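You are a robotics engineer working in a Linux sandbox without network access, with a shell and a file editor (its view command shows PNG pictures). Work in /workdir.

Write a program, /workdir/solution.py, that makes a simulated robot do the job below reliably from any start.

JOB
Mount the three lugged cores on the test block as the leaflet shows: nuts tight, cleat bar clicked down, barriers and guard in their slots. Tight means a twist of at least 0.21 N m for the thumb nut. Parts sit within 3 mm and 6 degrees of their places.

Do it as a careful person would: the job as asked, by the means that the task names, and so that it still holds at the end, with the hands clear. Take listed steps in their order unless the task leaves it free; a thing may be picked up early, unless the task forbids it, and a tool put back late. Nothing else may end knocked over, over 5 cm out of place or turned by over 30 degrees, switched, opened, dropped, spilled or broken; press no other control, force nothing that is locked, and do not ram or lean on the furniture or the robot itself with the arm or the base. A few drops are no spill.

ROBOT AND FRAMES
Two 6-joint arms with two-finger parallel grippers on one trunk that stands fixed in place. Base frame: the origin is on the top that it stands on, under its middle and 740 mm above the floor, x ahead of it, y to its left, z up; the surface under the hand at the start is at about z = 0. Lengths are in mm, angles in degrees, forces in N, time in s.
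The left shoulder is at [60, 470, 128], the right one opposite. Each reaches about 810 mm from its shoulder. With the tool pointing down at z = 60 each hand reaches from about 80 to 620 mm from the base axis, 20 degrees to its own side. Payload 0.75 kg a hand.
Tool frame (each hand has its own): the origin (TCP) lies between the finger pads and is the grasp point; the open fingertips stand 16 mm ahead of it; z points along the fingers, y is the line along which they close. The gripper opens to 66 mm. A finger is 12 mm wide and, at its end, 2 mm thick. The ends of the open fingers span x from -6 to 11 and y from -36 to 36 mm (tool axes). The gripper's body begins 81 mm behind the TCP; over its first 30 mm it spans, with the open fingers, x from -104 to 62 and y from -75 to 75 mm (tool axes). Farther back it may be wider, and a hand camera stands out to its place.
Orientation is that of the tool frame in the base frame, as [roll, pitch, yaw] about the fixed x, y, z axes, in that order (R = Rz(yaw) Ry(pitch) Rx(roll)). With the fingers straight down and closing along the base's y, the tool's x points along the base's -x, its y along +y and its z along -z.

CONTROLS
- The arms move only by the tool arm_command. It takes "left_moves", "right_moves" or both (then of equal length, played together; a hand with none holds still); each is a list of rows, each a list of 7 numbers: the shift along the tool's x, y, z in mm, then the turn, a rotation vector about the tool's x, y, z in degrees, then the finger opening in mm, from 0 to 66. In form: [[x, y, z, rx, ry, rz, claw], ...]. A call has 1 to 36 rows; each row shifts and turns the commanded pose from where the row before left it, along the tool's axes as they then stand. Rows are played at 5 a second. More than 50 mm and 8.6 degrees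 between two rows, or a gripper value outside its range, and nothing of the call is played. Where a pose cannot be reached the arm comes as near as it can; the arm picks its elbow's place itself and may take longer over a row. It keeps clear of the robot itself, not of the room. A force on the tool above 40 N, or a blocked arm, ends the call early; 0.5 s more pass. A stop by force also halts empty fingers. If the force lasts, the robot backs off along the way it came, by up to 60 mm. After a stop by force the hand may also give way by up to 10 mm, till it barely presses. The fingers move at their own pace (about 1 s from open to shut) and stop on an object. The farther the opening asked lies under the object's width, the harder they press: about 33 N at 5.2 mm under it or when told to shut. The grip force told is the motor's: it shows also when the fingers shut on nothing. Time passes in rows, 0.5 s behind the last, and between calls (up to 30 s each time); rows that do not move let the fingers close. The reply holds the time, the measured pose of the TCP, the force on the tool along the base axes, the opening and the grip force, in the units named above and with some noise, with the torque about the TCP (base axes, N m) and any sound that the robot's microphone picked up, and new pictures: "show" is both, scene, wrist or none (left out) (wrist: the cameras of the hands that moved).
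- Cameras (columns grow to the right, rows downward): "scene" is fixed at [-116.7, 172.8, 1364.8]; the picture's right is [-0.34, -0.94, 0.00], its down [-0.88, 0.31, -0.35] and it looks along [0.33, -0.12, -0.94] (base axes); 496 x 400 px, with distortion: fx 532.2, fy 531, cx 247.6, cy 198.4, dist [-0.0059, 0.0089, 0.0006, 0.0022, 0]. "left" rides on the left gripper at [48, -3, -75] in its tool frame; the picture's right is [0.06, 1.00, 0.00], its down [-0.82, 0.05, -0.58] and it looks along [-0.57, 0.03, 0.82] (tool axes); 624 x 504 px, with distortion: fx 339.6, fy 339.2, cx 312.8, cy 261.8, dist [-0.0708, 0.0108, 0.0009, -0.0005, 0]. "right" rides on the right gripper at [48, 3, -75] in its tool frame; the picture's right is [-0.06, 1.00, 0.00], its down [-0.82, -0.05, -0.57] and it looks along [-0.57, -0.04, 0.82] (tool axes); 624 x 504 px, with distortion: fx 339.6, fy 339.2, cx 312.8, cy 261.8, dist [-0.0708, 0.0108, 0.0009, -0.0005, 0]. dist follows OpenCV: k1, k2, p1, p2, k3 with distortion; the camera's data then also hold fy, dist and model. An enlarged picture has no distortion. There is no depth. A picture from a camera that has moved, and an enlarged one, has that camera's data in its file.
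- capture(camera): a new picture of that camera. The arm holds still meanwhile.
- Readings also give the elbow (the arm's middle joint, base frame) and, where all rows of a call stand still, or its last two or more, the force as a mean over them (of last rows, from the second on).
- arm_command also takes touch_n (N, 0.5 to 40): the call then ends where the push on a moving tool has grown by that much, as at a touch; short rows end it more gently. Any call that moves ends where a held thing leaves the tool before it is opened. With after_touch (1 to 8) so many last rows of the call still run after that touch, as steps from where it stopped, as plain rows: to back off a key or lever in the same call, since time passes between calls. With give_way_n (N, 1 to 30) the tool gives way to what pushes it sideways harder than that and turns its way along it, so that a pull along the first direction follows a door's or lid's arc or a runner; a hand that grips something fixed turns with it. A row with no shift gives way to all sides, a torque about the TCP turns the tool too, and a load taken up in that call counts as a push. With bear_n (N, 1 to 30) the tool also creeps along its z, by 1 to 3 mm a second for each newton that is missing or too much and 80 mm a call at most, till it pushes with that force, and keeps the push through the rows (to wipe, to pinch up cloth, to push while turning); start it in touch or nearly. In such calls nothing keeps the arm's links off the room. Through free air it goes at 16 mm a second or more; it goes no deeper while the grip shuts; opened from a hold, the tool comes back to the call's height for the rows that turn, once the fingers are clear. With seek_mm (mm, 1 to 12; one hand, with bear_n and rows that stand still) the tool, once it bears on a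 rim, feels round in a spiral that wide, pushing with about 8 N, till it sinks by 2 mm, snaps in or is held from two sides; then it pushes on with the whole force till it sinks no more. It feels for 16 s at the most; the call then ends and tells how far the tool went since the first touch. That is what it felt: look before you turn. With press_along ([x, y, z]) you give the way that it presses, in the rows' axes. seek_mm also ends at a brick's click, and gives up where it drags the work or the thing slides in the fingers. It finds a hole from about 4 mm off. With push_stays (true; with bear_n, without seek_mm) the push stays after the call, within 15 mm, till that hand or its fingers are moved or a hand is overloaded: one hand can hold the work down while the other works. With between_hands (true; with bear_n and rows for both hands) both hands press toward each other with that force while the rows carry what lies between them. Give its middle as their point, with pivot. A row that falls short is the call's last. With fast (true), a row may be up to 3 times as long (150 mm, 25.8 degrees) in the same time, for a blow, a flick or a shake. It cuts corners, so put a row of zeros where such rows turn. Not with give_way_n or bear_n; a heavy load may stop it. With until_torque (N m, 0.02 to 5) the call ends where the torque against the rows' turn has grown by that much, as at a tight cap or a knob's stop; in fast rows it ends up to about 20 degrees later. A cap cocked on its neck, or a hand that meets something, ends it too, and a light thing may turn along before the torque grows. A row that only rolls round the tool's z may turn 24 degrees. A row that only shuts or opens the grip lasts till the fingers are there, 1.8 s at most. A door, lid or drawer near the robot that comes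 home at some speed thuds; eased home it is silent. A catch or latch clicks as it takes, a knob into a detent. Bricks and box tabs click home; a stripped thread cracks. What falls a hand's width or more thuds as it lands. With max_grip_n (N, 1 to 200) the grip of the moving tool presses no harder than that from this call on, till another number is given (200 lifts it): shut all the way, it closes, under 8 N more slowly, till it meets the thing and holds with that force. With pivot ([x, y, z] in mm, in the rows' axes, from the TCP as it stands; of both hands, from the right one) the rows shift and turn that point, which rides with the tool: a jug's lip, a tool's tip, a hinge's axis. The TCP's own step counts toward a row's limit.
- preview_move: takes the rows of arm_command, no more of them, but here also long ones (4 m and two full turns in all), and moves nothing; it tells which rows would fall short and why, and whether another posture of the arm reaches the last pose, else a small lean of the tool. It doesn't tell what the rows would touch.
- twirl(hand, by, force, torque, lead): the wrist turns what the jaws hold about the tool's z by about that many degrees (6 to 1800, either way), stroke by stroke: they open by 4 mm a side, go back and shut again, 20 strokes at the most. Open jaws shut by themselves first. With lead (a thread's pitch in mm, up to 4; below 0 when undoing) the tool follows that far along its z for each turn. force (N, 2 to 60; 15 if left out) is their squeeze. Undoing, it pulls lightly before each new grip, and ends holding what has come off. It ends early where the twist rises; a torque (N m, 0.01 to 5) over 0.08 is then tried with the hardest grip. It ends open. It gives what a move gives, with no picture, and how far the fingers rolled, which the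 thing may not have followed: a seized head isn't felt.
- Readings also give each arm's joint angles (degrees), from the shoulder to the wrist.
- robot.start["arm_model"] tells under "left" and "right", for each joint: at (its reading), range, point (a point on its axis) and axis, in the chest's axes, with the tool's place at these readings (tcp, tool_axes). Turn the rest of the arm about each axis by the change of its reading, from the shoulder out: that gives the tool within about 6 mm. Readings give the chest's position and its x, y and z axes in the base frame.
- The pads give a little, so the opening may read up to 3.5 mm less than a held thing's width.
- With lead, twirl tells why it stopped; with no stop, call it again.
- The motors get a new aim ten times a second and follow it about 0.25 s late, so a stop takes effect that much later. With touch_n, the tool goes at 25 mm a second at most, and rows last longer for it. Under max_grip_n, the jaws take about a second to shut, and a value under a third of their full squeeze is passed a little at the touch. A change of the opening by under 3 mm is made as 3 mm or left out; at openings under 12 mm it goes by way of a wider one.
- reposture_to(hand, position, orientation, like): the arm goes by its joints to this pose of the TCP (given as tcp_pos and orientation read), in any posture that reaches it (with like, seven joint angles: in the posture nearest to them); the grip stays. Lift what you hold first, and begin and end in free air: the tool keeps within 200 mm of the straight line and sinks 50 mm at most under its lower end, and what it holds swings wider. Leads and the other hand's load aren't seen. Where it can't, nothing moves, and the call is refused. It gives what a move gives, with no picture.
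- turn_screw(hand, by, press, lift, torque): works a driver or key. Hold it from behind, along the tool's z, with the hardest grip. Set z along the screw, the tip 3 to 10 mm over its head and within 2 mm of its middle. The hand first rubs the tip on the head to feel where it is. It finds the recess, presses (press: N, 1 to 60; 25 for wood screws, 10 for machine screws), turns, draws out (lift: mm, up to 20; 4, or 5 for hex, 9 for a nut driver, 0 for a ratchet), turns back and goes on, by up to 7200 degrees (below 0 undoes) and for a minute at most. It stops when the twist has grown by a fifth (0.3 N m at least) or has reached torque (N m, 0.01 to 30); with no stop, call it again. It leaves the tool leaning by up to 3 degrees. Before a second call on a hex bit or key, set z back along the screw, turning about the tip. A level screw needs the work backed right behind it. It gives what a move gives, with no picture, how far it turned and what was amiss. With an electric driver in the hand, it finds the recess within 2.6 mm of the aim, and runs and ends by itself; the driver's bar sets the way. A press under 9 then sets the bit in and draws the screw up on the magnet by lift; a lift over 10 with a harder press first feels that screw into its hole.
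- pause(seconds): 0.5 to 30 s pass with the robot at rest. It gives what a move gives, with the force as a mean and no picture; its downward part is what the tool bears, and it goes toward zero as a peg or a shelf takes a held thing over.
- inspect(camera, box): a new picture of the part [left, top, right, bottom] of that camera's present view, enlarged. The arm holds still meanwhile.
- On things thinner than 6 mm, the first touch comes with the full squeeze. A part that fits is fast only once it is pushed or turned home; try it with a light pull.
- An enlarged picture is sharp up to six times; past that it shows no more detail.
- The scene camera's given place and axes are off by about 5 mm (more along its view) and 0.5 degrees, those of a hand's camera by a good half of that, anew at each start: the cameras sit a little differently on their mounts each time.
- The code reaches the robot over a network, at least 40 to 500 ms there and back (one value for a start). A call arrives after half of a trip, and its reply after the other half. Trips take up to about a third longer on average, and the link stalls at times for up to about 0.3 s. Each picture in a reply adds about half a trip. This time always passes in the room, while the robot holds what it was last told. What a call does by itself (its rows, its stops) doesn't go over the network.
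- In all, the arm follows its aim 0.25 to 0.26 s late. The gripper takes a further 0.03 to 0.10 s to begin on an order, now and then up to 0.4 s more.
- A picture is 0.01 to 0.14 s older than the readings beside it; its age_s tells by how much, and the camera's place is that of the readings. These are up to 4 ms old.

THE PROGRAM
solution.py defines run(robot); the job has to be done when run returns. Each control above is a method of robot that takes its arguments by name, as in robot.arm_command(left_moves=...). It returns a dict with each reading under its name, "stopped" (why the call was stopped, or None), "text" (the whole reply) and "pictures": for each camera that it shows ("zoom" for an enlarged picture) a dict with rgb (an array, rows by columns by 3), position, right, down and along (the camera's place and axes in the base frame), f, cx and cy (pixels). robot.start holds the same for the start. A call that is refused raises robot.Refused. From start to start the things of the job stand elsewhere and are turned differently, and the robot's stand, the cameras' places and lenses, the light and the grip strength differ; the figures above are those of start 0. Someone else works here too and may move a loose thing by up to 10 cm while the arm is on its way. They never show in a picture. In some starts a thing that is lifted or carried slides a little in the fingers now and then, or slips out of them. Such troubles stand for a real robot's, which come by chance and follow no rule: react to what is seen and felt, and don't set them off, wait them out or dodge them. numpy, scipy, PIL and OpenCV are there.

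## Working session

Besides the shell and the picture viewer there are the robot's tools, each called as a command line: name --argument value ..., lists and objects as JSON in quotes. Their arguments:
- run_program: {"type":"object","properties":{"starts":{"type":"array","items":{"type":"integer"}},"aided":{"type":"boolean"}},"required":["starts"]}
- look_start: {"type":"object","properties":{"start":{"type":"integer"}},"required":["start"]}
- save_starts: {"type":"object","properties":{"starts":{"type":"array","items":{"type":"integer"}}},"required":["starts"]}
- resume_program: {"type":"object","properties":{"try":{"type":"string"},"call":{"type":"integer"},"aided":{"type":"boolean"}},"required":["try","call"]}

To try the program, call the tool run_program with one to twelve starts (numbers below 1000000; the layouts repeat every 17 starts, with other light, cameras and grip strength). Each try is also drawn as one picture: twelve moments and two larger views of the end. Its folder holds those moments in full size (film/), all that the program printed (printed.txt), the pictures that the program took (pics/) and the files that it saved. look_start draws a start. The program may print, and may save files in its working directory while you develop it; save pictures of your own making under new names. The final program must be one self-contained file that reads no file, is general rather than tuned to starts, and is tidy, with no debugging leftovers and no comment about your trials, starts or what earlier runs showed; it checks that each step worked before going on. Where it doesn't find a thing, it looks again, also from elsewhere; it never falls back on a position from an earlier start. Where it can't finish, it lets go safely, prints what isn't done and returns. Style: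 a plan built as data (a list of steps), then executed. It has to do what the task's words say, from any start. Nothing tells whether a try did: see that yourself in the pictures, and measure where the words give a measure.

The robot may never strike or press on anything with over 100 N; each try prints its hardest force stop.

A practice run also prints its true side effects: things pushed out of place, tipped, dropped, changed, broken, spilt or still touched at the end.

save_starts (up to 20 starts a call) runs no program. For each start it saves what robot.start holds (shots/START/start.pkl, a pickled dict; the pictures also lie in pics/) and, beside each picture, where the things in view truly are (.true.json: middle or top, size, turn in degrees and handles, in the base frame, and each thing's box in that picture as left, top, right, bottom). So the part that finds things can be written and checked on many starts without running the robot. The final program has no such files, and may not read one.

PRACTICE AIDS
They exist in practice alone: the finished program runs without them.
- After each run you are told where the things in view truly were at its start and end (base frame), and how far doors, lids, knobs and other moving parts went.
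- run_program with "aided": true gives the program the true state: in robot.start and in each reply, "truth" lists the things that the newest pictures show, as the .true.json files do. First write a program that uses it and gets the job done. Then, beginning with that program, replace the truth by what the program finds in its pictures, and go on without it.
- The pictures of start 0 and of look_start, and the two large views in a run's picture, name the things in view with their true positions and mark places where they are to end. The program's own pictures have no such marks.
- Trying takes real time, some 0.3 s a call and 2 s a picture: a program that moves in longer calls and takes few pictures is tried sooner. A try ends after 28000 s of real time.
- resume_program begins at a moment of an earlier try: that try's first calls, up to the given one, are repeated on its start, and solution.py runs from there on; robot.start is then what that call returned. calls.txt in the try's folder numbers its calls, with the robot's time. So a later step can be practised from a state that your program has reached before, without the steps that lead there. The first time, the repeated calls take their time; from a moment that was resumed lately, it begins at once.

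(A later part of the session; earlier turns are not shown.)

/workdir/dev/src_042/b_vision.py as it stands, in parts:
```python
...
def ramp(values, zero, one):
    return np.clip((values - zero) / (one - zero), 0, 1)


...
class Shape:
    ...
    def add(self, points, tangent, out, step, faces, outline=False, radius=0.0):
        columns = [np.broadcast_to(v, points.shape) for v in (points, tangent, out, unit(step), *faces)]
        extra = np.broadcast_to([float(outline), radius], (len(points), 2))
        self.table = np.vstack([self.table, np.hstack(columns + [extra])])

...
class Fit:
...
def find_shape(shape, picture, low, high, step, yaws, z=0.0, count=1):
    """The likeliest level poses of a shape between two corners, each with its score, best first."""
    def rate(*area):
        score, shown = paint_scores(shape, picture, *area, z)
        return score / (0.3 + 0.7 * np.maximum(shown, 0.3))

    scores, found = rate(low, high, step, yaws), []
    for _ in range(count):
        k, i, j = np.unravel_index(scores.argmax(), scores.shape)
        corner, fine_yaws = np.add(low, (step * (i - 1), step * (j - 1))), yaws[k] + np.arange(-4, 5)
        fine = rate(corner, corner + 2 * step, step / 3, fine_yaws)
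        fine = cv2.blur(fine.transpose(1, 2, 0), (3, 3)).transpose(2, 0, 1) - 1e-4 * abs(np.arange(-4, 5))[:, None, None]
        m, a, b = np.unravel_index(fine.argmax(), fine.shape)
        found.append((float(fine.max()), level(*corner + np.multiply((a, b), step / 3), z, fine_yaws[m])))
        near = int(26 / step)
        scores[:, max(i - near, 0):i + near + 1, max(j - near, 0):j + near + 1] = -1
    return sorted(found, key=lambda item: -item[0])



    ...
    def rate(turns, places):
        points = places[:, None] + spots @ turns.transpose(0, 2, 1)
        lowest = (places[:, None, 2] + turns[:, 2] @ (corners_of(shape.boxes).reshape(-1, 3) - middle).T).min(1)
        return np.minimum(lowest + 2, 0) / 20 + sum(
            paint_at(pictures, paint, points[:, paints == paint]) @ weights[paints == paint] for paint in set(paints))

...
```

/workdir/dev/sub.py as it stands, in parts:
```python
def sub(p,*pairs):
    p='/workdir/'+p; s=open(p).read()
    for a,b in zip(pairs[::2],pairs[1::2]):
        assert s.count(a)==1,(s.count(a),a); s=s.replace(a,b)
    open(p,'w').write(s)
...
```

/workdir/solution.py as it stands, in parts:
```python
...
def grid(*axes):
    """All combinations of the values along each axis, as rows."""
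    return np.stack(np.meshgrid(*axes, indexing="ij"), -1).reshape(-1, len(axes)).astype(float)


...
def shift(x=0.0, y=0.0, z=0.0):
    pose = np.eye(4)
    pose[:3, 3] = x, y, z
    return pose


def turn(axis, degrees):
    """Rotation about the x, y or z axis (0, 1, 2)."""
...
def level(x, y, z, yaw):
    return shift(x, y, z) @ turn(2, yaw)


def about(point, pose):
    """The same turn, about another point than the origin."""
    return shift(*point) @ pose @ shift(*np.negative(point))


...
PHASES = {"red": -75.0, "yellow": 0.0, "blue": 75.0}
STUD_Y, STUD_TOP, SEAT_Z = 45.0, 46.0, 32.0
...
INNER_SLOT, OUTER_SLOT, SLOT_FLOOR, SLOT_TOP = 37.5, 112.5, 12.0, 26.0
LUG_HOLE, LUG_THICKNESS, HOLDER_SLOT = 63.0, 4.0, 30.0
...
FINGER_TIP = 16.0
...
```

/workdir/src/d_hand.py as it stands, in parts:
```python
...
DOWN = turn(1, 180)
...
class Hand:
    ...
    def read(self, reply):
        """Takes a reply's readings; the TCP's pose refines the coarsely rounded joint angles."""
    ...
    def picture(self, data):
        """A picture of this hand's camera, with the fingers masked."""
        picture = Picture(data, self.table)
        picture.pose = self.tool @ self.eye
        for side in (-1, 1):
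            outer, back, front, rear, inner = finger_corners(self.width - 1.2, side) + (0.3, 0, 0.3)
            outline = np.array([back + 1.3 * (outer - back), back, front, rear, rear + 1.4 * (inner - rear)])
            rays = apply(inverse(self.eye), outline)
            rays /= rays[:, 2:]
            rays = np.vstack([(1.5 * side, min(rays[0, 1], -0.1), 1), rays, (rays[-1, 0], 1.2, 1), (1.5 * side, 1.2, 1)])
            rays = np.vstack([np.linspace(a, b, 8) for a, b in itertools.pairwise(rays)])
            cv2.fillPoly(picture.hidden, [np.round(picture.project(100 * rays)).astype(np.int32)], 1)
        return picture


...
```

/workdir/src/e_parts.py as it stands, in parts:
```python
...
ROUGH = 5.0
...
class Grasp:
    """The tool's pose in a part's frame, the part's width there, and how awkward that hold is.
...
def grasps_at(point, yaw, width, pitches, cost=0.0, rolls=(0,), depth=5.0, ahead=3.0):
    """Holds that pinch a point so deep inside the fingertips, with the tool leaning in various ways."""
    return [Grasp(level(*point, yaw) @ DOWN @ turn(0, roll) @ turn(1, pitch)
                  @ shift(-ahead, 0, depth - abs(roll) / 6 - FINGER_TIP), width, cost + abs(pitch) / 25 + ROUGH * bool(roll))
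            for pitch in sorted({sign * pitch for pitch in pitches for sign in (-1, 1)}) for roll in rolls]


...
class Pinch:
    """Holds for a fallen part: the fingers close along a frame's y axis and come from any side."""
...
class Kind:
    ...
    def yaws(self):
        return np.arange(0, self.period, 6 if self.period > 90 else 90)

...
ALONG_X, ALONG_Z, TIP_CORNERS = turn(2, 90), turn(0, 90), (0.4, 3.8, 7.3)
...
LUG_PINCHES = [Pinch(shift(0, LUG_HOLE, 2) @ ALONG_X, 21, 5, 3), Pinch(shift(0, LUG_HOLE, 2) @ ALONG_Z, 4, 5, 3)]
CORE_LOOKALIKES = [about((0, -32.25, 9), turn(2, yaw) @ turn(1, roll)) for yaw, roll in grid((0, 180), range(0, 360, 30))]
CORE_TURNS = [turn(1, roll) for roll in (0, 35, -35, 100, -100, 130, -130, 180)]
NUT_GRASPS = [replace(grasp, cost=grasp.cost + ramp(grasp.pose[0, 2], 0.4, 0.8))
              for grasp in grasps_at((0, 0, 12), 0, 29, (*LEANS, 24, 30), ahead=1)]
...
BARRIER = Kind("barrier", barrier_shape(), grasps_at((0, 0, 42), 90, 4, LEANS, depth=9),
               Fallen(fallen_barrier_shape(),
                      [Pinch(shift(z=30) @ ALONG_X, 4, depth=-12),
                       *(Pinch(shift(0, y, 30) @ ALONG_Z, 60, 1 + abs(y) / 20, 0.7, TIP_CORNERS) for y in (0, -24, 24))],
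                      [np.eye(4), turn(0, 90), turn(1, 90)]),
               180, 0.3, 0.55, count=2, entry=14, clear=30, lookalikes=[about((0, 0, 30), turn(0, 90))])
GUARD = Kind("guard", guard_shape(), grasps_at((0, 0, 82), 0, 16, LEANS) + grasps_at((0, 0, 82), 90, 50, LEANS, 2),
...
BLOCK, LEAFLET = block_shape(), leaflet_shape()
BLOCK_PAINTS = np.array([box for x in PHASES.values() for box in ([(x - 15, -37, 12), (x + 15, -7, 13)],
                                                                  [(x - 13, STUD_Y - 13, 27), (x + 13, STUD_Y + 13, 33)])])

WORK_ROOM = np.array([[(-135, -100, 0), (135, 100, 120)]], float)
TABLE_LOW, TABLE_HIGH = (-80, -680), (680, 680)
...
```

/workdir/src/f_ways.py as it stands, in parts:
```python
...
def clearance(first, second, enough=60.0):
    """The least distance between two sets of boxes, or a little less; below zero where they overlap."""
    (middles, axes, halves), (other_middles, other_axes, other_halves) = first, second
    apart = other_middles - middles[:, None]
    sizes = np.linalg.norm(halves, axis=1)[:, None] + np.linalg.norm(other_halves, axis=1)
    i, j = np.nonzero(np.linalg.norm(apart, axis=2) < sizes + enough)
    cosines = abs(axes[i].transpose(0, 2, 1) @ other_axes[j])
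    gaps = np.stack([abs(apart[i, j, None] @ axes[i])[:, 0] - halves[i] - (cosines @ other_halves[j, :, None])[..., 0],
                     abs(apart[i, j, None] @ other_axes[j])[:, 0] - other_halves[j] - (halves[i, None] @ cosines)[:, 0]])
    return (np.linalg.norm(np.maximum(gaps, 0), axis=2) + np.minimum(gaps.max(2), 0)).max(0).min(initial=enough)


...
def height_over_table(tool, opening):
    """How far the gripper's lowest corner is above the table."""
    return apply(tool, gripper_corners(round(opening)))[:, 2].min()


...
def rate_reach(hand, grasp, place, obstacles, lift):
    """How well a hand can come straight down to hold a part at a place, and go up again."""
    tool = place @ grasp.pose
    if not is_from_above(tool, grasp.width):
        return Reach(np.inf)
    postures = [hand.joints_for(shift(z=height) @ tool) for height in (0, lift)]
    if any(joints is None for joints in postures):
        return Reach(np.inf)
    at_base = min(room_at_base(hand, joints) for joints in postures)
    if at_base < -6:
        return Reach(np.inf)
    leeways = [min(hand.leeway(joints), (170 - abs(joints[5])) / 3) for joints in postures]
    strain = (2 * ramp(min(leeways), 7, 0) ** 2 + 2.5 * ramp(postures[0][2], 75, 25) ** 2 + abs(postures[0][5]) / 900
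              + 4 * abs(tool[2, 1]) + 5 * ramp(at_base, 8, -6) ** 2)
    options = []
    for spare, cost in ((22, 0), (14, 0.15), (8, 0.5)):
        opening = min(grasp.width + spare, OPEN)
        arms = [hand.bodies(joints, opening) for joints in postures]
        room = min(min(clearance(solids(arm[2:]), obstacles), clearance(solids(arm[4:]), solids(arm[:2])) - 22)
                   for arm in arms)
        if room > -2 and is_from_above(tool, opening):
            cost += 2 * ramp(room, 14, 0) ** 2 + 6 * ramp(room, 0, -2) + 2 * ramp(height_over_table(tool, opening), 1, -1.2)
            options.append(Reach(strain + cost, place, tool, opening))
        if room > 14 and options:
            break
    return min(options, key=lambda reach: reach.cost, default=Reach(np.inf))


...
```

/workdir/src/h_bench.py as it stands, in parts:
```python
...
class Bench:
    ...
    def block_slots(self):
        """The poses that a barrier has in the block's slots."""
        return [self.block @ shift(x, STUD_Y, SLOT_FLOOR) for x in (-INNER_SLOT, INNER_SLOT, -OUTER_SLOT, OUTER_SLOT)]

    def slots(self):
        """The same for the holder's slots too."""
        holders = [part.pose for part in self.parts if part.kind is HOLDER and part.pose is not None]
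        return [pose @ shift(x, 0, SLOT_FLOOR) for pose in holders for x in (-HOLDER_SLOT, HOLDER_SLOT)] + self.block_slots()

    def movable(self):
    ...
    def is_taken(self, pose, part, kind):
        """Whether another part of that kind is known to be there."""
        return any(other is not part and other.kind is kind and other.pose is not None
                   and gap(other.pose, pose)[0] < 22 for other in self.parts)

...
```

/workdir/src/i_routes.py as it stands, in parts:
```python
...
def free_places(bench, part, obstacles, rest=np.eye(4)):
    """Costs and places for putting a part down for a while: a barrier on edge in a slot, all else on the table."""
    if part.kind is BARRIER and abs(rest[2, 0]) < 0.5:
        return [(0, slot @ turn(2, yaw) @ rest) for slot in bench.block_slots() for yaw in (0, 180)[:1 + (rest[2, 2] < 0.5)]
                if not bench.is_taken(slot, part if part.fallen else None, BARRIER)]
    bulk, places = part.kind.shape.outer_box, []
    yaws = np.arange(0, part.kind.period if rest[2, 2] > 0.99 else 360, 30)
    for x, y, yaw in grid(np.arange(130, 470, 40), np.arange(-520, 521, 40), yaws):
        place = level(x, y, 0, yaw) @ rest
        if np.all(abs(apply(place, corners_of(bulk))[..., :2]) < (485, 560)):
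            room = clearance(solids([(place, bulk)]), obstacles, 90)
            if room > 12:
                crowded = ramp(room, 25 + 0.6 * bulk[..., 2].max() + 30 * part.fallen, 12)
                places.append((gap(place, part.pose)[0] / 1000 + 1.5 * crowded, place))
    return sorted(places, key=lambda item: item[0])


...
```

```bash
cd /workdir; cat > /tmp/e1.py <<'EOF'
exec(open('/workdir/dev/sub.py').read())
sub('src/b_vision.py',
"""        corner, fine_yaws = np.add(low, (step * (i - 1), step * (j - 1))), yaws[k] + np.arange(-4, 5)
        fine = rate(corner, corner + 2 * step, step / 3, fine_yaws)
        fine = cv2.blur(fine.transpose(1, 2, 0), (3, 3)).transpose(2, 0, 1) - 1e-4 * abs(np.arange(-4, 5))[:, None, None]
""",
"""        corner, fine_yaws = np.add(low, (step * (i - 1), step * (j - 1))), yaws[k] + turns
        fine = rate(corner, corner + 2 * step, step / 3, fine_yaws)
        fine = cv2.blur(fine.transpose(1, 2, 0), (3, 3)).transpose(2, 0, 1) - 1e-4 * abs(turns)[:, None, None]
""",
"    scores, found = rate(low, high, step, yaws), []\n","    scores, turns, found = rate(low, high, step, yaws), np.arange(-4, 5), []\n")
sub('src/d_hand.py',
"""            rays = np.vstack([(1.5 * side, min(rays[0, 1], -0.1), 1), rays, (rays[-1, 0], 1.2, 1), (1.5 * side, 1.2, 1)])
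""",
"""            rays = np.vstack([(1.5 * side, min(rays[0, 1], -0.1), 1), rays,
                              (rays[-1, 0], 1.2, 1), (1.5 * side, 1.2, 1)])
""")
sub('src/e_parts.py',
"""    return [Grasp(level(*point, yaw) @ DOWN @ turn(0, roll) @ turn(1, pitch)
                  @ shift(-ahead, 0, depth - abs(roll) / 6 - FINGER_TIP), width, cost + abs(pitch) / 25 + ROUGH * bool(roll))
""",
"""    return [Grasp(level(*point, yaw) @ DOWN @ turn(0, roll) @ turn(1, pitch)
                  @ shift(-ahead, 0, depth - abs(roll) / 6 - FINGER_TIP),
                  width, cost + abs(pitch) / 25 + ROUGH * bool(roll))
""",
"""CORE_LOOKALIKES = [about((0, -32.25, 9), turn(2, yaw) @ turn(1, roll)) for yaw, roll in grid((0, 180), range(0, 360, 30))]
""",
"""CORE_LOOKALIKES = [about((0, -32.25, 9), turn(2, yaw) @ turn(1, roll))
                   for yaw, roll in grid((0, 180), range(0, 360, 30))]
""",
"""                       *(Pinch(shift(0, y, 30) @ ALONG_Z, 60, 1 + abs(y) / 20, 0.7, TIP_CORNERS) for y in (0, -24, 24))],
""",
"""                       *(Pinch(shift(0, y, 30) @ ALONG_Z, 60, 1 + abs(y) / 20, 0.7, TIP_CORNERS)
                         for y in (0, -24, 24))],
""",
"""BLOCK_PAINTS = np.array([box for x in PHASES.values() for box in ([(x - 15, -37, 12), (x + 15, -7, 13)],
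                                                                  [(x - 13, STUD_Y - 13, 27), (x + 13, STUD_Y + 13, 33)])])
""",
"""BLOCK_PAINTS = np.array([box for x in PHASES.values()
                         for box in ([(x - 15, -37, 12), (x + 15, -7, 13)],
                                     [(x - 13, STUD_Y - 13, 27), (x + 13, STUD_Y + 13, 33)])])
""")
sub('src/f_ways.py',
"""    gaps = np.stack([abs(apart[i, j, None] @ axes[i])[:, 0] - halves[i] - (cosines @ other_halves[j, :, None])[..., 0],
                     abs(apart[i, j, None] @ other_axes[j])[:, 0] - other_halves[j] - (halves[i, None] @ cosines)[:, 0]])
""",
"""    apart, halves, other_halves = apart[i, j, None], halves[i], other_halves[j]
    gaps = np.stack([abs(apart @ axes[i])[:, 0] - halves - (cosines @ other_halves[..., None])[..., 0],
                     abs(apart @ other_axes[j])[:, 0] - other_halves - (halves[:, None] @ cosines)[:, 0]])
""",
"""            cost += 2 * ramp(room, 14, 0) ** 2 + 6 * ramp(room, 0, -2) + 2 * ramp(height_over_table(tool, opening), 1, -1.2)
""",
"""            cost += (2 * ramp(room, 14, 0) ** 2 + 6 * ramp(room, 0, -2)
                     + 2 * ramp(height_over_table(tool, opening), 1, -1.2))
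""")
sub('src/h_bench.py',
"""        return [pose @ shift(x, 0, SLOT_FLOOR) for pose in holders for x in (-HOLDER_SLOT, HOLDER_SLOT)] + self.block_slots()
""",
"""        in_holders = [pose @ shift(x, 0, SLOT_FLOOR) for pose in holders for x in (-HOLDER_SLOT, HOLDER_SLOT)]
        return in_holders + self.block_slots()
""")
sub('src/i_routes.py',
"""        return [(0, slot @ turn(2, yaw) @ rest) for slot in bench.block_slots() for yaw in (0, 180)[:1 + (rest[2, 2] < 0.5)]
                if not bench.is_taken(slot, part if part.fallen else None, BARRIER)]
""",
"""        yaws = (0, 180) if rest[2, 2] < 0.5 else (0,)
        return [(0, slot @ turn(2, yaw) @ rest) for slot in bench.block_slots() for yaw in yaws
                if not bench.is_taken(slot, part if part.fallen else None, BARRIER)]
""")
EOF
python3 /tmp/e1.py; python3 dev/build.py; awk 'length>120' solution.py
python3 - <<'EOF'
import ast,re,collections
s=open('/workdir/solution.py').read(); t=ast.parse(s)
defs=[]
for n in ast.walk(t):
    if isinstance(n,(ast.FunctionDef,ast.ClassDef)): defs.append(n.name)
for n in t.body:
    if isinstance(n,ast.Assign):
        for x in ast.walk(n.targets[0]):
            if isinstance(x,ast.Name): defs.append(x.id)
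    if isinstance(n,(ast.Import,ast.ImportFrom)):
        defs+= [a.asname or a.name for a in n.names]
for d in defs:
    if len(re.findall(r'\b'+d+r'\b',s))<2: print('unused',d)
# unused locals / args
for f in ast.walk(t):
    if isinstance(f,ast.FunctionDef):
        st={x.id for x in ast.walk(f) if isinstance(x,ast.Name) and isinstance(x.ctx,ast.Store)}|{a.arg for a in f.args.args}
        ld={x.id for x in ast.walk(f) if isinstance(x,ast.Name) and isinstance(x.ctx,ast.Load)}
        u=st-ld-{'_','self'}
        if u: print(f.name,u)
# attrs stored never read
st={x.attr for x in ast.walk(t) if isinstance(x,ast.Attribute) and isinstance(x.ctx,ast.Store)}
ld={x.attr for x in ast.walk(t) if isinstance(x,ast.Attribute) and isinstance(x.ctx,ast.Load)}
print(st-ld)
EOF
python3 dev/build.py dev; cat dev/harness.py | head -150
```

```text
2354 lines
unused STUD_TOP
unused PIN_TOP
paint_scores {'total'}
set()
"""dev harness: logs, overlays, checkpoints"""
import glob,pickle,json,time,sys,os,traceback
for _f in sorted(glob.glob('/workdir/src/*.py')): exec(compile(open(_f).read(),_f,'exec'))
np.set_printoptions(precision=2,suppress=True,linewidth=170)
exec(open('/workdir/dev/draw.py').read())
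LOG=open('log.txt','w',buffering=1); os.makedirs('p',exist_ok=True)
class Rec:
    def __init__(s,robot): s._r=robot; s.start=robot.start; s.Refused=robot.Refused; s.n=0; s.t=0; s.truth=robot.start.get('truth'); s.npic=0
    def __getattr__(s,k):
        if k.startswith('__'): raise AttributeError(k)
        def f(**kw):
            r=getattr(s._r,k)(**kw); s.n+=1; s.t=r.get('time_s',s.t); s.truth=r.get('truth') or s.truth
            if k!='capture': CALLS.append((s.n,k,kw,{a:b for a,b in r.items() if a not in('pictures','truth')}))
            if k!='capture':
                side='left' if 'left_moves' in kw or kw.get('hand')=='left' else 'right'
                odd=[l for l in r['text'].split('\n') if not any(l.startswith(a) for a in ('time_s','left_','right_','chest')) and 'joints allow' not in l and 'stops so far' not in l]
                opt={a:b for a,b in kw.items() if not a.endswith('_moves') and a!='show'}
                if VERBOSE or odd and odd!=[''] or r.get('stopped'): log(f'  {k}',side,r.get(side+'_tcp_pos') if r.get('stopped') else '',opt or '',len(kw.get(side+'_moves',[])),'STOP '+str(r['stopped']) if r.get('stopped') else '',' | '.join(odd)[:400],'F',r.get(side+'_ft_force'),'T',r.get(side+'_torque'),'w',r.get(side+'_grip_width'))
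            return r
        return f
VERBOSE=False; CALLS=[]
REC=None
def log(*a): print(f'[{REC.n} {REC.t:.0f}]',*a,file=LOG)
def P(T): 
    return 'None' if T is None else '(%.1f %.1f %.1f | %.1f t%.1f)'%(*T[:3,3],yaw_of(T),tilt_of(T))
def TW(t): return '('+' '.join('%.1f'%x for x in t)+')'
def name_of(shape):
    for k in KINDS:
        if k.shape is shape: return k.name
        if k.fallen and k.fallen.shape is shape: return k.name+'*'
    return 'block' if shape is BLOCK else 'fingers'
FITS=[]; LASTFIT=[None]
_fit_shape=fit_shape
def fit_shape(shape,pictures,guess,prior,reaches=(8,5,3,2),others=(),start=None):
    f=_fit_shape(shape,pictures,guess,prior,reaches,others,start)
    pic=pictures[-1]; LASTFIT[0]=f
    if not hasattr(pic,'n'): pic.n=REC.n
    if len(pictures)==1 or 0: FITS.append((pic.n,name_of(shape),guess,f.pose,f.seen,f.met,[(name_of(s) if s is not LEAFLET else None,p) for s,p in others]))
    return f
_picture=Hand.picture
def picture(self,data):
    p=_picture(self,data); p.n=REC.n; os.makedirs('p',exist_ok=True)
    pickle.dump(dict(jpg=cv2.imencode('.png',np.asarray(data['rgb'],np.uint8))[1],data={k:v for k,v in data.items() if k!='rgb'},pose=p.pose,hidden=cv2.imencode('.png',p.hidden)[1],table=p.table,tool=self.tool,side=self.side,width=self.width,truth=REC.truth),open(f'p/{p.n}.pkl','wb'))
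    return p
Hand.picture=picture
def wrap_log(cls,name,after=None,before=None):
    old=getattr(cls,name)
    def f(*a,**k):
        if before: before(*a,**k)
        try: r=old(*a,**k)
        except Trouble as e:
            if not getattr(e,'logged',0): log('TROUBLE in',name,':',e); e.logged=1
            raise
        if after: after(r,*a,**k)
        return r
    setattr(cls,name,f)
def start(robot):
    global REC
    REC=Rec(robot); return REC
def finish(): pickle.dump(FITS,open('fits.pkl','wb'))
wrap_log(Calibration,'add',lambda r,c,h,p,f,of_block=True: log('cal',h.side,f.met,f.seen,TW(between(c.block,f.pose)) if of_block else TW(to_twist(f.pose))))
wrap_log(Bench,'calibrate',lambda r,b,g: log('calibrated',r,P(b.block),'from',P(g),*[TW(h.offsets) for h in b.hands]))
wrap_log(Bench,'spot',lambda r,b,part,p,g,radius=30: log('spot',part.kind.name,P(g),'->',P(r),[(f[5],f[4]) for f in FITS if f[0]==p.n and f[1]==part.kind.name]))
def _sv(p,b):
    p.n=REC.n; pickle.dump((p.image.astype(np.uint8),{k:v for k,v in p.__dict__.items() if k!='image'},b.block,b.leaflet,REC.truth),open(f'p/s{p.n}.pkl','wb'))
wrap_log(Bench,'overview',_sv)
wrap_log(Bench,'move')
wrap_log(Carry,'pick_up',before=lambda c: log('PICK',c.kind.name,c.hand.side,'grasp',TW(to_twist(c.grasp.pose)),'cost %.1f %.1f'%(c.leg.pick.cost,c.leg.drop.cost),'open',c.leg.pick.opening,c.leg.drop.opening,P(c.leg.pick.place),'->',P(c.leg.drop.place),'' if c.leg.last else 'RELAY'))
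wrap_log(Carry,'sight_part',lambda r,c,place,reaches: log(' part',TW(between(place,FITS[-1][3])),FITS[-1][5],FITS[-1][4]))
def _hl(r,c,p,**k):
    if c.edge_on: return
    fs=[f for f in FITS[-80:] if f[0]==p.n and f[1].strip('*')==c.kind.name]; b=max(fs,key=lambda f:f[5]**2/max(f[4],1)); log(' hold',TW(to_twist(c.hand.held[1]@c.grasp.pose)),fs[0][5],fs[0][4],*(('slid',b[5],b[4]) if len(fs)>1 else ()),'w',c.hand.width)
wrap_log(Carry,'sight_hold',_hl)
wrap_log(Carry,'sight_both',lambda r,c: log('   block',TW(between(c.bench.block,FITS[-1][3])) if c.on_block is not None else '',FITS[-1][5],FITS[-1][4],'part off',TW(between(c.place,c.pose))))
def _as(r,c):
    fs=[f for f in FITS[-80:] if f[0]==FITS[-1][0]]; ps=[f for f in fs if f[1]!='block']; b=max(ps,key=lambda f:f[5]**2/max(f[4],1))
    log(' ASIDE bias',TW(to_twist(c.bias)),ps[0][5],ps[0][4],*(('slid',b[5],b[4]) if len(ps)>1 else ()),fs[0][1],TW(between(c.bench.block,fs[0][3])),fs[0][5],fs[0][4],'pic',FITS[-1][0])
wrap_log(Carry,'sight_from_aside',_as)
wrap_log(Carry,'go_in',lambda r,c,e: log(' GO_IN',r,TW(between(c.place,c.pose)),'F',c.hand.reply[c.hand.side+'_ft_force']))
N0=[0]
wrap_log(Hand,'settle',before=lambda *a,**k: N0.__setitem__(0,REC.n),after=lambda r,h,pose,point=NONE,**k: log(' settled',REC.n-N0[0],'el %.0f'%h.joints[2],TW(apply(h.tool,point)-apply(pose,point)),TW(between(pose,h.tool)[3:])))
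wrap_log(Hand,'lower_to',lambda r,h,z,**k: log(' lowered %.1f'%(h.tool[2,3]-z),r,'F',h.reply[h.side+'_ft_force']))
def save_state(b,name):
    hs=b.hands; rb=b.robot
    st=dict(hands=[{k:v for k,v in h.__dict__.items() if k not in('robot','held','reply')} for h in hs],held=[h.held and (b.parts.index(h.held[0]),h.held[1]) for h in hs],bench={k:v for k,v in b.__dict__.items() if k not in('robot','hands','parts','calm_scene')},calm=b.calm_scene and dict(image=b.calm_scene.image.astype(np.uint8),table=b.calm_scene.table),parts=[{k:v for k,v in p.__dict__.items() if k not in('kind','failed_holds')} for p in b.parts],n=REC.n)
    pickle.dump(st,open(f'state_{name}.pkl','wb')); log('STATE',name)
def load_state(robot,path):
    st=pickle.load(open(glob.glob('/workdir/runs/'+path)[0],'rb')); b=Bench.__new__(Bench); b.__dict__.update(st['bench']); b.robot=robot; b.hands=[]; b.calm_scene=None
    if st.get('calm'): b.calm_scene=Picture.__new__(Picture); b.calm_scene.__dict__.update(st['calm'])
    b.parts=[Part(k) for k in KINDS for _ in range(k.count)]
    for p,d in zip(b.parts,st['parts']): p.__dict__.update(d); p.failed_holds=[]
    for d,held in zip(st['hands'],st['held']):
        h=Hand.__new__(Hand); h.__dict__.update(d); h.robot=robot; h.held=held and (b.parts[held[0]],held[1]); b.hands.append(h)
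    REC.n=st['n']; return b
MOVES=[]
_follow=Hand.follow
def follow(self,path,*a,**o):
    q0,s0=self.joints,self.drag; r=_follow(self,path,*a,**o)
    if len(path): MOVES.append((REC.n,self.side,q0,s0,np.array(path),self.joints,self.drag,r,sys._getframe(1).f_code.co_name,sys._getframe(2).f_code.co_name,self.reply[self.side+'_ft_force']))
    return r
Hand.follow=follow
def finish(): pickle.dump(FITS,open('fits.pkl','wb')); pickle.dump(MOVES,open('moves.pkl','wb')); pickle.dump(({a:b for a,b in REC.start.items() if a not in('pictures','truth')},CALLS),open('calls.pkl','wb'))
def wrap_fn(name,after=None,before=None):
    old=globals()[name]
    def f(*a,**k):
        if before: before(*a,**k)
        try: r=old(*a,**k)
        except Trouble as e:
            if not getattr(e,'logged',0): log('TROUBLE in',name,':',e); e.logged=1
            raise
        if after: after(r,*a,**k)
        return r
    globals()[name]=f
SEEN=set(); ON_STEP=[]
def _step(b,step):
    if step not in SEEN:
        SEEN.add(step); save_state(b,str(PLAN.index(step)))
        for f in ON_STEP: f(b,step)
    log('STEP',step.name)
wrap_fn('mount',before=_step)
wrap_fn('check',lambda r,b,h,part,ob: log(' CHECK',part.kind.name,TW(between(b.block@ob,part.kind.nearest_turn(part.pose,b.block@ob))),FITS[-1][5],FITS[-1][4]))
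wrap_log(Tightening,'run',before=lambda t: log('TIGHTEN',t.hand.side,TW(to_twist(t.grasp.pose)),t.middle,t.sweep,'h %.1f'%t.height))
TWISTS=[]
wrap_log(Tightening,'swing',lambda r,t,a,b,o,**k: TWISTS.append('%.2f'%t.hand.twist) if o==0 else None)
wrap_log(Tightening,'draw_tight',lambda r,t: (log(' tight',r,'h %.1f fr %.2f'%(t.height,np.median(t.frictions)),*TWISTS),TWISTS.clear()),before=lambda t: TWISTS.append('|'))
wrap_log(Hand,'press',lambda r,h,n,**k: log(' pressed',n,P(h.tool),h.reply[h.side+'_ft_force']))
def truth_near(kind,pose):
    ts=REC.truth or []; ts=ts.get('things',[]) if isinstance(ts,dict) else ts
    ts=[t for t in ts if kind.name.split()[-1] in t['name'] and 'centre' in t]
    if not ts or pose is None: return 'truth',[(t['centre'],t.get('tilt')) for t in ts]
    t=min(ts,key=lambda t:np.linalg.norm(np.array(t['centre'])-apply(pose,kind.middle))); return 'truth',t['centre'],t.get('tilt'),TW(apply(pose,kind.middle))
def _fa(r,shape,pics,starts,alikes,others):
    for p in pics: FITS.append((p.n,name_of(shape),r.pose,r.pose,r.seen,r.met,[(name_of(s) if s is not LEAFLET else None,q) for s,q in others]))
    log(' anyhow',name_of(shape),[p.n for p in pics],len(starts),P(r.pose),r.met,r.seen)
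wrap_fn('fit_anyhow',_fa)
wrap_log(Bench,'find_fallen',lambda r,b,part,point,tries=2: log('FALLEN',part.kind.name,TW(point),'->',P(part.pose),part.fallen,truth_near(part.kind,part.pose)))
_run=run
def run(robot,state=None):
    global PLAN
    robot=start(robot)
    try:
        if state:
            b=load_state(robot,state)
            for p in b.parts:
                if p.mounted is True: p.mounted=min((s for s in PLAN if s.kind is p.kind),key=lambda s:gap(b.block@s.place,p.pose)[0]).name
            carry_out(b)
        else: _run(robot)
    except Trouble as e: log('END',e)
    except Exception: log(traceback.format_exc()); raise
    finally: log('FINISHED'); finish()
```

```bash
cd /workdir; grep -n "STUD_TOP\|PIN_TOP\|total" src/*.py; cat src/b_vision.py
```

```text
src/b_vision.py:171:        totals = {}
src/b_vision.py:173:            totals[paint] = totals.get(paint, 0) + max(weight, 0)
src/b_vision.py:174:        return [paint for paint, total in totals.items() if total > 0.25]
src/b_vision.py:324:    for total, yaw in zip(sums, yaws):
src/b_vision.py:328:            total += np.float32([weight, max(weight, 0)])[:, None, None] * layer
src/b_vision.py:354:    total = views = 0
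src/b_vision.py:359:        total, views = total + clear * picture.paints[paint][v, u], views + clear
src/b_vision.py:360:    return (total / np.maximum(views, min(len(pictures), 2))) ** 2
src/c_shapes.py:6:STUD_Y, STUD_TOP, SEAT_Z = 45.0, 46.0, 32.0
src/c_shapes.py:7:SADDLE_Y, SADDLE_TOP, PIN_X, PIN_TOP = -60.0, 50.0, 37.5, 61.5
# ------------------------------------------------------------------------------------- pictures

def ramp(values, zero, one):
    return np.clip((values - zero) / (one - zero), 0, 1)


class Picture:
    """A picture with its lens and the camera's pose in the base frame."""

    def __init__(self, data, table=None):
        self.table = table
        self.image = np.asarray(data["rgb"], np.float32)
        self.height, self.width = self.image.shape[:2]
        self.focal = np.array([data["f"], data.get("fy", data["f"])], float)
        self.centre = np.array([data["cx"], data["cy"]], float)
        self.distortion = np.asarray(data.get("dist", np.zeros(5)), float)
        left, _, right = np.linalg.svd(np.array([data["right"], data["down"], data["along"]]).T)
        self.pose = shift(*data["position"])
        self.pose[:3, :3] = left @ right
        self.hidden = np.zeros((self.height, self.width), np.uint8)

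    def project(self, points):
        """Pixels of points given in the camera's frame."""
        depth = np.maximum(points[..., 2], 1.0)
        x, y = np.clip(points[..., 0] / depth, -1.6, 1.6), np.clip(points[..., 1] / depth, -1.6, 1.6)
        k1, k2, p1, p2, k3 = self.distortion
        r2 = x * x + y * y
        scale = 1 + r2 * (k1 + r2 * (k2 + r2 * k3))
        bent = np.stack([x * scale + 2 * p1 * x * y + p2 * (r2 + 2 * x * x),
                         y * scale + p1 * (r2 + 2 * y * y) + 2 * p2 * x * y], -1)
        return bent * self.focal + self.centre

    def pixels(self, points):
        """Pixels of points given in the base frame."""
        return self.project(apply(inverse(self.pose), points))

    def shows(self, pixels, margin=3):
        u, v = np.round(pixels[..., 0]).astype(int), np.round(pixels[..., 1]).astype(int)
        inside = (u >= margin) & (u < self.width - margin) & (v >= margin) & (v < self.height - margin)
        return inside & (self.hidden[v.clip(0, self.height - 1), u.clip(0, self.width - 1)] == 0)

    def colours(self, pixels):
        grid = pixels.astype(np.float32)
        return cv2.remap(self.image, grid[..., 0], grid[..., 1], cv2.INTER_LINEAR,
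                         borderMode=cv2.BORDER_REPLICATE)

    def hide(self, bodies):
        """Marks convex bodies, given by their corners in the base frame, as hiding the view."""
        for corners in apply(inverse(self.pose), bodies):
            if corners[:, 2].min() > 10:
                hull = cv2.convexHull(np.round(self.project(corners)).astype(np.int32))
                cv2.fillConvexPoly(self.hidden, hull, 1)

    def without(self, bodies):
        """A copy with some more bodies masked."""
        picture = copy.copy(self)
        picture.hidden = self.hidden.copy()
        picture.hide(bodies)
        return picture

    def changes_since(self, earlier):
        """A copy that shows only what differs from an earlier picture of the same fixed camera."""
        now, then = (np.log(cv2.GaussianBlur(view.image / view.table, (0, 0), 1) + 0.1) for view in (self, earlier))
        picture = copy.copy(self)
        picture.hidden = cv2.erode(np.uint8(abs(now - then).max(2) < 0.12), np.ones((3, 3)))
        return picture

    def table_colour(self):
        """The commonest of the bright colours where the table is in view."""
        pixels = self.pixels(grid(np.arange(60, 480, 6), np.arange(-450, 450, 6), [0]))
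        colours = self.colours(pixels[self.shows(pixels)][None])[0]
        return np.median(colours[colours[:, 1] > 0.65 * np.percentile(colours[:, 1], 90)], axis=0)

    @cached_property
    def paints(self):
        """For each paint, how much each pixel looks like it, judged against the table's colour."""
        r, g, b = np.log(cv2.GaussianBlur(self.image, (0, 0), 0.6) / self.table + 0.04).transpose(2, 0, 1)
        red, blue, light = r - g, b - g, (r + g + b) / 3
        green = ramp(red, -0.08, -0.22) * ramp(blue, 0.25, 0.1)
        wood = ramp(red, 0.03, 0.09) * ramp(red, 0.36, 0.26) * ramp(blue, -0.45, -0.3) * ramp(light, -0.05, -0.15)
        return {"red": ramp(red, 0.3, 0.6) * ramp(r, -0.7, -0.45),
                "yellow": ramp(0.4 * light - blue, 0.07, 0.2) * ramp(red, 0.55, 0.4) * ramp(red, -0.25, -0.1),
                "blue": ramp(blue, 0.25, 0.45) * ramp(red, -0.08, -0.22),
                "green": green, "wood": wood, "wood or green": np.minimum(wood + green, 1),
                "dark": ramp(light, -0.22, -0.42),
                "black": ramp(light, -0.3, -0.55) * ramp(abs(red + 0.05), 0.3, 0.17) * ramp(blue, -0.2, -0.05),
                "white": ramp(blue, 0.025, 0.075) * ramp(light, -0.45, -0.25) * ramp(abs(red), 0.3, 0.2)}


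# ---------------------------------------------------------------------------------- edge models

BRIGHT, DARK, EITHER = np.ones(3), -np.ones(3), NONE


class Shape:
    """Points along the visible edges of a rigid thing, and boxes that fill it, in its own frame.

    Each point has a tangent, an outward direction, the colour step expected from outside to
    inside, and the normals of the two faces that meet there. An outline point counts where just
    one of these faces is seen, any other point where both are. A point with a radius stands for
    the outline of a tube round it.
    """

    def __init__(self, skin=0.0):
        self.skin = skin
        self.table = np.zeros((0, 20))
        self.boxes = np.zeros((0, 2, 3))
        self.spots = []

    def add(self, points, tangent, out, step, faces, outline=False, radius=0.0):
        columns = [np.broadcast_to(v, points.shape) for v in (points, tangent, out, unit(step), *faces)]
        extra = np.broadcast_to([float(outline), radius], (len(points), 2))
        self.table = np.vstack([self.table, np.hstack(columns + [extra])])

    def line(self, a, b, count, out, step, faces=(Z, Z), outline=False, radius=0.0):
        a, b = np.array(a, float), np.array(b, float)
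        points = a + (b - a) * np.linspace(0, 1, count + 2)[1:-1, None]
        self.add(points, unit(b - a), out, step, faces, outline, radius)

    def rectangle(self, centre, half, counts, step, face=Z):
        for along, across in ((0, 1), (1, 0)):
            for sign in (-1, 1):
                out, reach = sign * np.eye(3)[across], half[along] * np.eye(3)[along]
                middle = np.array(centre) + half[across] * out
                self.line(middle - reach, middle + reach, counts[along], out, step, (face, face))

    def ring(self, centre, radius, count, step, axis=Z, slopes=(0, 0), outline=False):
        """A circle where two faces meet, whose normals lean outward from the axis by so many degrees."""
        first = unit(np.cross(axis, (0.3, 0.5, 0.8)))
        angles = np.linspace(0, 2 * np.pi, count, endpoint=False)[:, None]
        radial = np.cos(angles) * first + np.sin(angles) * np.cross(axis, first)
        faces = [np.cos(slope) * axis + np.sin(slope) * radial for slope in np.radians(slopes)]
        self.add(np.array(centre) + radius * radial, np.cross(axis, radial), sum(faces) if outline else radial,
                 step, faces, outline)

    def tube(self, a, b, radius, count, step):
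        self.line(a, b, count, NONE, step, (NONE, NONE), radius=radius)
        self.line(b, a, count, NONE, step, (NONE, NONE), radius=radius)

    def slab(self, low, high, counts, step, chamfer=0.0):
        """The outline of a box with chamfered edges, with so many points along x, y and z."""
        middle, half, axes = np.add(low, high) / 2, np.subtract(high, low) / 2, np.eye(3)
        for along, first, second in itertools.permutations(range(3)):
            for a, b in itertools.product((-1, 1), repeat=2):
                face, other = a * axes[first], b * axes[second]
                centre = middle + half[first] * face + (half[second] - chamfer) * other
                reach = (half[along] - chamfer) * axes[along]
                self.line(centre - reach, centre + reach, counts[along], face + other, step,
                          (face, unit(face + other)), True)
        self.fill(np.add(low, chamfer), np.subtract(high, chamfer))

    def fill(self, low, high):
        self.boxes = np.concatenate([self.boxes, [[low, high]]])

    @property
    def bulk(self):
        """Boxes that take in the whole thing."""
        return self.boxes + [[-self.skin], [self.skin]]

    @property
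    def outer_box(self):
        return np.array([[self.bulk.min((0, 1)), self.bulk.max((0, 1))]])

    def paint(self, paint, weight, xs, ys, z):
        """Spots that show a paint, or with a weight below zero, that don't."""
        points = grid(xs, ys, [z])
        self.spots += [(paint, weight / len(points), point) for point in points]

    @property
    def main_paints(self):
        totals = {}
        for paint, weight, _ in self.spots:
            totals[paint] = totals.get(paint, 0) + max(weight, 0)
        return [paint for paint, total in totals.items() if total > 0.25]

    def heights(self, pose):
        """The heights of the lowest and the highest edge point."""
        z = apply(pose, self.table[:, :3])[:, 2]
        girth = self.table[:, 19] * np.sqrt(np.maximum(1 - (self.table[:, 3:6] @ pose[2, :3]) ** 2, 0))
        return (z - girth).min(), (z + girth).max()

    def edges(self, eye):
        """Edge points, their outward directions and which of them face an eye."""
        points, tangent, out, _, first, second = np.split(self.table[:, :18], 6, axis=1)
        outline, radius = self.table[:, 18] > 0, self.table[:, 19:]
        ray = points - eye
        across = ray - tangent * np.sum(ray * tangent, 1, keepdims=True)
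        sine = np.minimum(radius / np.linalg.norm(across, axis=1, keepdims=True), 0.9)
        side = unit(np.cross(tangent, ray)) * np.sqrt(1 - sine ** 2) - unit(across) * sine
        a, b = -np.sum(unit(ray) * first, 1), -np.sum(unit(ray) * second, 1)
        facing = np.where(outline, a * b < 0, np.minimum(a, b) > 0.12) | (radius[:, 0] > 0)
        return points + radius * side, np.where(radius > 0, side, out), facing

    def covers(self, eye, points, grow):
        """Which points lie behind this thing, as seen from an eye."""
        ray = eye - points
        length = np.linalg.norm(ray, axis=1)
        ray = unit(ray) + 1e-9
        a = (self.boxes[:, None, 0] - grow - points) / ray
        b = (self.boxes[:, None, 1] + grow - points) / ray
        enter, leave = np.minimum(a, b).max(2), np.maximum(a, b).min(2)
        return ((leave > np.maximum(enter, 1.5)) & (enter < length)).any(0)


@dataclass
class Fit:
    """A pose fitted to pictures: how many edge points were in view, and how many were met."""
    pose: np.ndarray
    seen: int = 0
    met: int = 0
    information: np.ndarray = None

    @property
    def share(self):
        return self.met / max(self.seen, 1)

    @property
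    def merit(self):
        return self.met * self.share

    def pixels_from(self, pose):
        """About how many pixels the edges lie from where another pose has them."""
        twist = between(pose, self.pose)
        return 0.8 * np.sqrt(twist @ self.information @ twist / max(self.met, 1))


def seen_from(information, frame):
    """The information about a thing's pose, from what is known along the axes of a frame on it."""
    axes, to_frame = frame[:3, :3].T, np.zeros((6, 6))
    to_frame[:3, :3] = to_frame[3:, 3:] = axes
    to_frame[:3, 3:] = axes @ np.cross(np.eye(3), frame[:3, 3]).T * np.pi / 180
    return to_frame.T @ information @ to_frame


def edges_in_view(shape, pose, picture, others=()):
    """Rows, points, pixels and pixel normals of the shape's edge points that a picture shows."""
    to_camera = inverse(picture.pose) @ pose
    eye = inverse(to_camera)[:3, 3]
    points, out, facing = shape.edges(eye)
    rows = np.flatnonzero(facing)
    seen = apply(to_camera, points[rows])
    rows = rows[(seen[:, 2] > 15) & picture.shows(picture.project(seen))]
    rows = rows[~shape.covers(eye, points[rows], -0.3)]
    for other, place in others:
        there = inverse(place)
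        rows = rows[~other.covers(apply(there, picture.pose[:3, 3]), apply(there @ pose, points[rows]), 1.0)]
    points = points[rows]
    pixels, ahead, outside = (picture.project(apply(to_camera, points + 0.1 * d))
                              for d in (NONE, shape.table[rows, 3:6], out[rows]))
    normals = unit(ahead - pixels)[:, ::-1] * (1, -1)
    normals *= np.where(np.sum(normals * (outside - pixels), 1) < 0, -1, 1)[:, None]
    return rows, points, pixels, normals


def nearest_steps(picture, pixels, normals, steps, reach):
    """Offset along each normal to the likeliest colour step of the expected kind, and its strength."""
    offsets = np.arange(-reach - 1.5, reach + 1.6, 0.5)
    line = pixels[:, None] + offsets[:, None] * normals[:, None]
    aside = (normals[:, ::-1] * (1, -1))[:, None]
    profile = sum(picture.colours(line + k * aside) for k in (-1, 0, 1)) / 3
    change, offsets = profile[:, :-4] - profile[:, 4:], offsets[2:-2]
    height = np.where(steps.any(1)[:, None], np.sum(change * steps[:, None], 2), np.linalg.norm(change, axis=2))
    strength = height / (np.linalg.norm(profile[:, :-4] + profile[:, 4:], axis=2) / 2 + 60)
    peak = np.zeros(height.shape, bool)
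    peak[:, 1:-1] = (height[:, 1:-1] >= height[:, :-2]) & (height[:, 1:-1] > height[:, 2:])
    merit = np.sqrt(np.where(peak & (strength > 0.04), strength, 0)) * np.exp(-0.5 * (offsets / reach) ** 2)
    i, j = np.arange(len(pixels)), merit.argmax(1).clip(1, len(offsets) - 2)
    before, top, after = height[i, j - 1], height[i, j], height[i, j + 1]
    fine = np.clip(0.5 * (before - after) / np.minimum(before - 2 * top + after, -1e-6), -1, 1)
    return offsets[j] + 0.5 * fine, np.where(merit[i, j] > 0, strength[i, j], 0)


def edge_jacobian(picture, to_camera, points, normals):
    """Pixels along the normals for each mm and degree that the thing moves along its own axes."""
    seen = apply(to_camera, points)
    pixels = picture.project(seen)
    slope = np.stack([np.sum((picture.project(seen + 0.01 * axis) - pixels) * normals, 1) / 0.01
                      for axis in to_camera[:3, :3].T], 1)
    return pixels, np.c_[slope, np.cross(points, slope) * np.pi / 180]


def fit_shape(shape, pictures, guess, prior, reaches=(8, 5, 3, 2), others=(), start=None):
    """Moves a shape from a guess, which is as sure as the prior, onto the edges in the pictures."""
    pose = guess if start is None else start
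    for reach in reaches:
        matches = []
        for picture in pictures:
            rows, points, pixels, normals = edges_in_view(shape, pose, picture, others)
            if len(rows):
                offsets, strength = nearest_steps(picture, pixels, normals, shape.table[rows, 9:12], reach)
                matches.append((picture, points, pixels + offsets[:, None] * normals, normals, strength))
        if not matches:
            return Fit(pose)
        strength = np.concatenate([match[4] for match in matches])
        for limit in np.geomspace(1.5 * reach, max(reach / 2.5, 1.1), 3):
            errors, slopes = [], []
            for picture, points, targets, normals, _ in matches:
                pixels, slope = edge_jacobian(picture, inverse(picture.pose) @ pose, points, normals)
                errors.append(np.sum((targets - pixels) * normals, 1))
                slopes.append(slope)
            errors, slopes = np.concatenate(errors), np.concatenate(slopes)
            weights = (np.minimum(strength / 0.12, 1) * np.maximum(1 - (errors / limit) ** 2, 0) ** 2
                       / max(0.8, limit / 2.5) ** 2)
            information = slopes.T @ (slopes * weights[:, None])
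            pull = slopes.T @ (weights * errors) - prior @ between(guess, pose)
            pose = pose @ to_pose(np.linalg.solve(information + prior, pull))
    return Fit(pose, len(errors), int(np.sum((strength > 0) & (abs(errors) < 1.1))), information)


# --------------------------------------------------------------------------------- colour search

def paint_scores(shape, picture, low, high, step, yaws, z):
    """Scores of a level shape at each yaw and place of a grid, and how much of it is in view."""
    border = int(max(np.hypot(*point[:2]) for _, _, point in shape.spots) / step) + 2
    counts = np.round(np.subtract(high, low) / step).astype(int) + 1
    xs, ys = (low[k] + step * np.arange(-border, counts[k] + border) for k in (0, 1))
    layers = {}
    for paint, height in {(paint, point[2]) for paint, _, point in shape.spots}:
        pixels = picture.pixels(grid(xs, ys, [z + height])).reshape(len(xs), len(ys), 2).astype(np.float32)
        shown = picture.shows(pixels).astype(np.float32)
        layers[paint, height] = np.stack([cv2.remap(picture.paints[paint].astype(np.float32), pixels, None,
                                                    cv2.INTER_LINEAR) * shown, shown])
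    sums = np.zeros((len(yaws), 2, *counts), np.float32)
    for total, yaw in zip(sums, yaws):
        places = apply(turn(2, yaw), [point for _, _, point in shape.spots])[:, :2]
        for (paint, weight, point), (i, j) in zip(shape.spots, np.round(places / step).astype(int) + border):
            layer = layers[paint, point[2]][:, i:i + counts[0], j:j + counts[1]]
            total += np.float32([weight, max(weight, 0)])[:, None, None] * layer
    return sums[:, 0], sums[:, 1]


def find_shape(shape, picture, low, high, step, yaws, z=0.0, count=1):
    """The likeliest level poses of a shape between two corners, each with its score, best first."""
    def rate(*area):
        score, shown = paint_scores(shape, picture, *area, z)
        return score / (0.3 + 0.7 * np.maximum(shown, 0.3))

    scores, turns, found = rate(low, high, step, yaws), np.arange(-4, 5), []
    for _ in range(count):
        k, i, j = np.unravel_index(scores.argmax(), scores.shape)
        corner, fine_yaws = np.add(low, (step * (i - 1), step * (j - 1))), yaws[k] + turns
        fine = rate(corner, corner + 2 * step, step / 3, fine_yaws)
        fine = cv2.blur(fine.transpose(1, 2, 0), (3, 3)).transpose(2, 0, 1) - 1e-4 * abs(turns)[:, None, None]
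        m, a, b = np.unravel_index(fine.argmax(), fine.shape)
        found.append((float(fine.max()), level(*corner + np.multiply((a, b), step / 3), z, fine_yaws[m])))
        near = int(26 / step)
        scores[:, max(i - near, 0):i + near + 1, max(j - near, 0):j + near + 1] = -1
    return sorted(found, key=lambda item: -item[0])



def paint_at(pictures, paint, points):
    """How well the pictures that have a clear view of each point agree that it shows a paint."""
    total = views = 0
    for picture in pictures:
        pixels = picture.pixels(points)
        u, v = np.moveaxis(np.round(pixels).astype(int).clip(0, (picture.width - 1, picture.height - 1)), -1, 0)
        clear = picture.shows(pixels)
        total, views = total + clear * picture.paints[paint][v, u], views + clear
    return (total / np.maximum(views, min(len(pictures), 2))) ** 2


def paint_blobs(shape, pictures, low, high):
    """Paints and points of the patches of a box that show one of a shape's paints, largest first."""
    axes = [np.arange(a, b + 1, 4) for a, b in zip(low, high)]
    points, blobs = grid(*axes), []
    for paint in shape.main_paints:
        painted = paint_at(pictures, paint, points).reshape([len(axis) for axis in axes]) > 0.3
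        labels = ndimage.label(painted, np.ones((3, 3, 3)))[0].ravel()
        blobs += [(paint, points[labels == label]) for label in np.flatnonzero(np.bincount(labels) > 7) if label]
    return sorted(blobs, key=lambda blob: -len(blob[1]))


def poses_on_blob(shape, pictures, blob, rests, count=70, swarm=1600):
    """Differing poses that put a shape's paints where the pictures have them.

    A swarm of poses climbs toward a better match; half of them lie in one of the given ways on the
    table, and the others in any way.
    """
    random, middle = np.random.default_rng(0), shape.outer_box[0].mean(0)
    paints, weights, spots = (np.array(column) for column in zip(*shape.spots))
    spots, level_ones = spots - middle, np.arange(swarm) < swarm // 2

    def rate(turns, places):
        points = places[:, None] + spots @ turns.transpose(0, 2, 1)
        lowest = (places[:, None, 2] + turns[:, 2] @ (corners_of(shape.boxes).reshape(-1, 3) - middle).T).min(1)
        return np.minimum(lowest + 2, 0) / 20 + sum(
            paint_at(pictures, paint, points[:, paints == paint]) @ weights[paints == paint] for paint in set(paints))

    lying = np.array([turn(2, random.uniform(0, 360)) @ rests[k % len(rests)] for k in range(swarm)])
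    turns = np.where(level_ones[:, None, None], lying[:, :3, :3], Rotation.random(swarm, random).as_matrix())
    anchors = random.choice(spots[(paints == blob[0]) & (weights > 0)], swarm)
    places = random.choice(blob[1], swarm) - (turns @ anchors[..., None])[..., 0]
    places[level_ones, 2] = lying[level_ones, 2] @ np.r_[middle, 1]
    scores, freedom = rate(turns, places), np.where(level_ones[:, None], (12, 12, 0, 0, 0, 20), (9, 9, 9, 15, 15, 15))
    for scale in np.geomspace(1, 0.1, 30):
        steps = random.normal(size=(swarm, 6)) * freedom * scale
        tried = Rotation.from_rotvec(steps[:, 3:], degrees=True).as_matrix() @ turns, places + steps[:, :3]
        rated = rate(*tried)
        better = rated > scores
        turns[better], places[better], scores[better] = tried[0][better], tried[1][better], rated[better]
    marks, poses = np.c_[places / 14, turns[..., 2] / 0.3], []
    while len(poses) < count and scores.max() > 0.1:
        best = scores.argmax()
        poses.append(shift(*places[best] - turns[best] @ middle))
        poses[-1][:3, :3] = turns[best]
        scores[np.linalg.norm(marks - marks[best], axis=1) < 1] = 0
    return poses


def fit_anyhow(shape, pictures, starts, lookalikes, others):
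    """The best fit from many starts, tried again from all round that one; overlaps count against a fit."""
    random, middle = np.random.default_rng(0), shift(*shape.outer_box[0].mean(0))
    prior, around = seen_from(sureness(10, 20), middle), solids([(pose, other.boxes) for other, pose in others])

    def merit(fit):
        room = min(clearance(solids([(fit.pose, shape.boxes)]), around), shape.heights(fit.pose)[0])
        return fit.merit * (1 - 0.3 * ramp(room, -1.5, -4) - 0.3 * ramp(room, 6, 12))

    fits = [fit_shape(shape, pictures, start, prior, (12, 8, 5, 3, 2), others) for start in starts]
    best = max(fits, key=merit, default=Fit(np.eye(4)))
    fits += [fit_shape(shape, pictures, best.pose @ alike, prior, (8, 5, 3, 2), others) for alike in lookalikes]
    for _ in range(3):
        fits.sort(key=merit, reverse=True)
        fits += [fit_shape(shape, pictures, fit.pose @ middle @ to_pose(random.normal(size=6) * (2, 2, 2, 8, 8, 8))
                           @ inverse(middle), prior, (8, 5, 3, 2, 2), others) for fit in fits[:4] * 2]
    return max(fits, key=merit, default=best)
```

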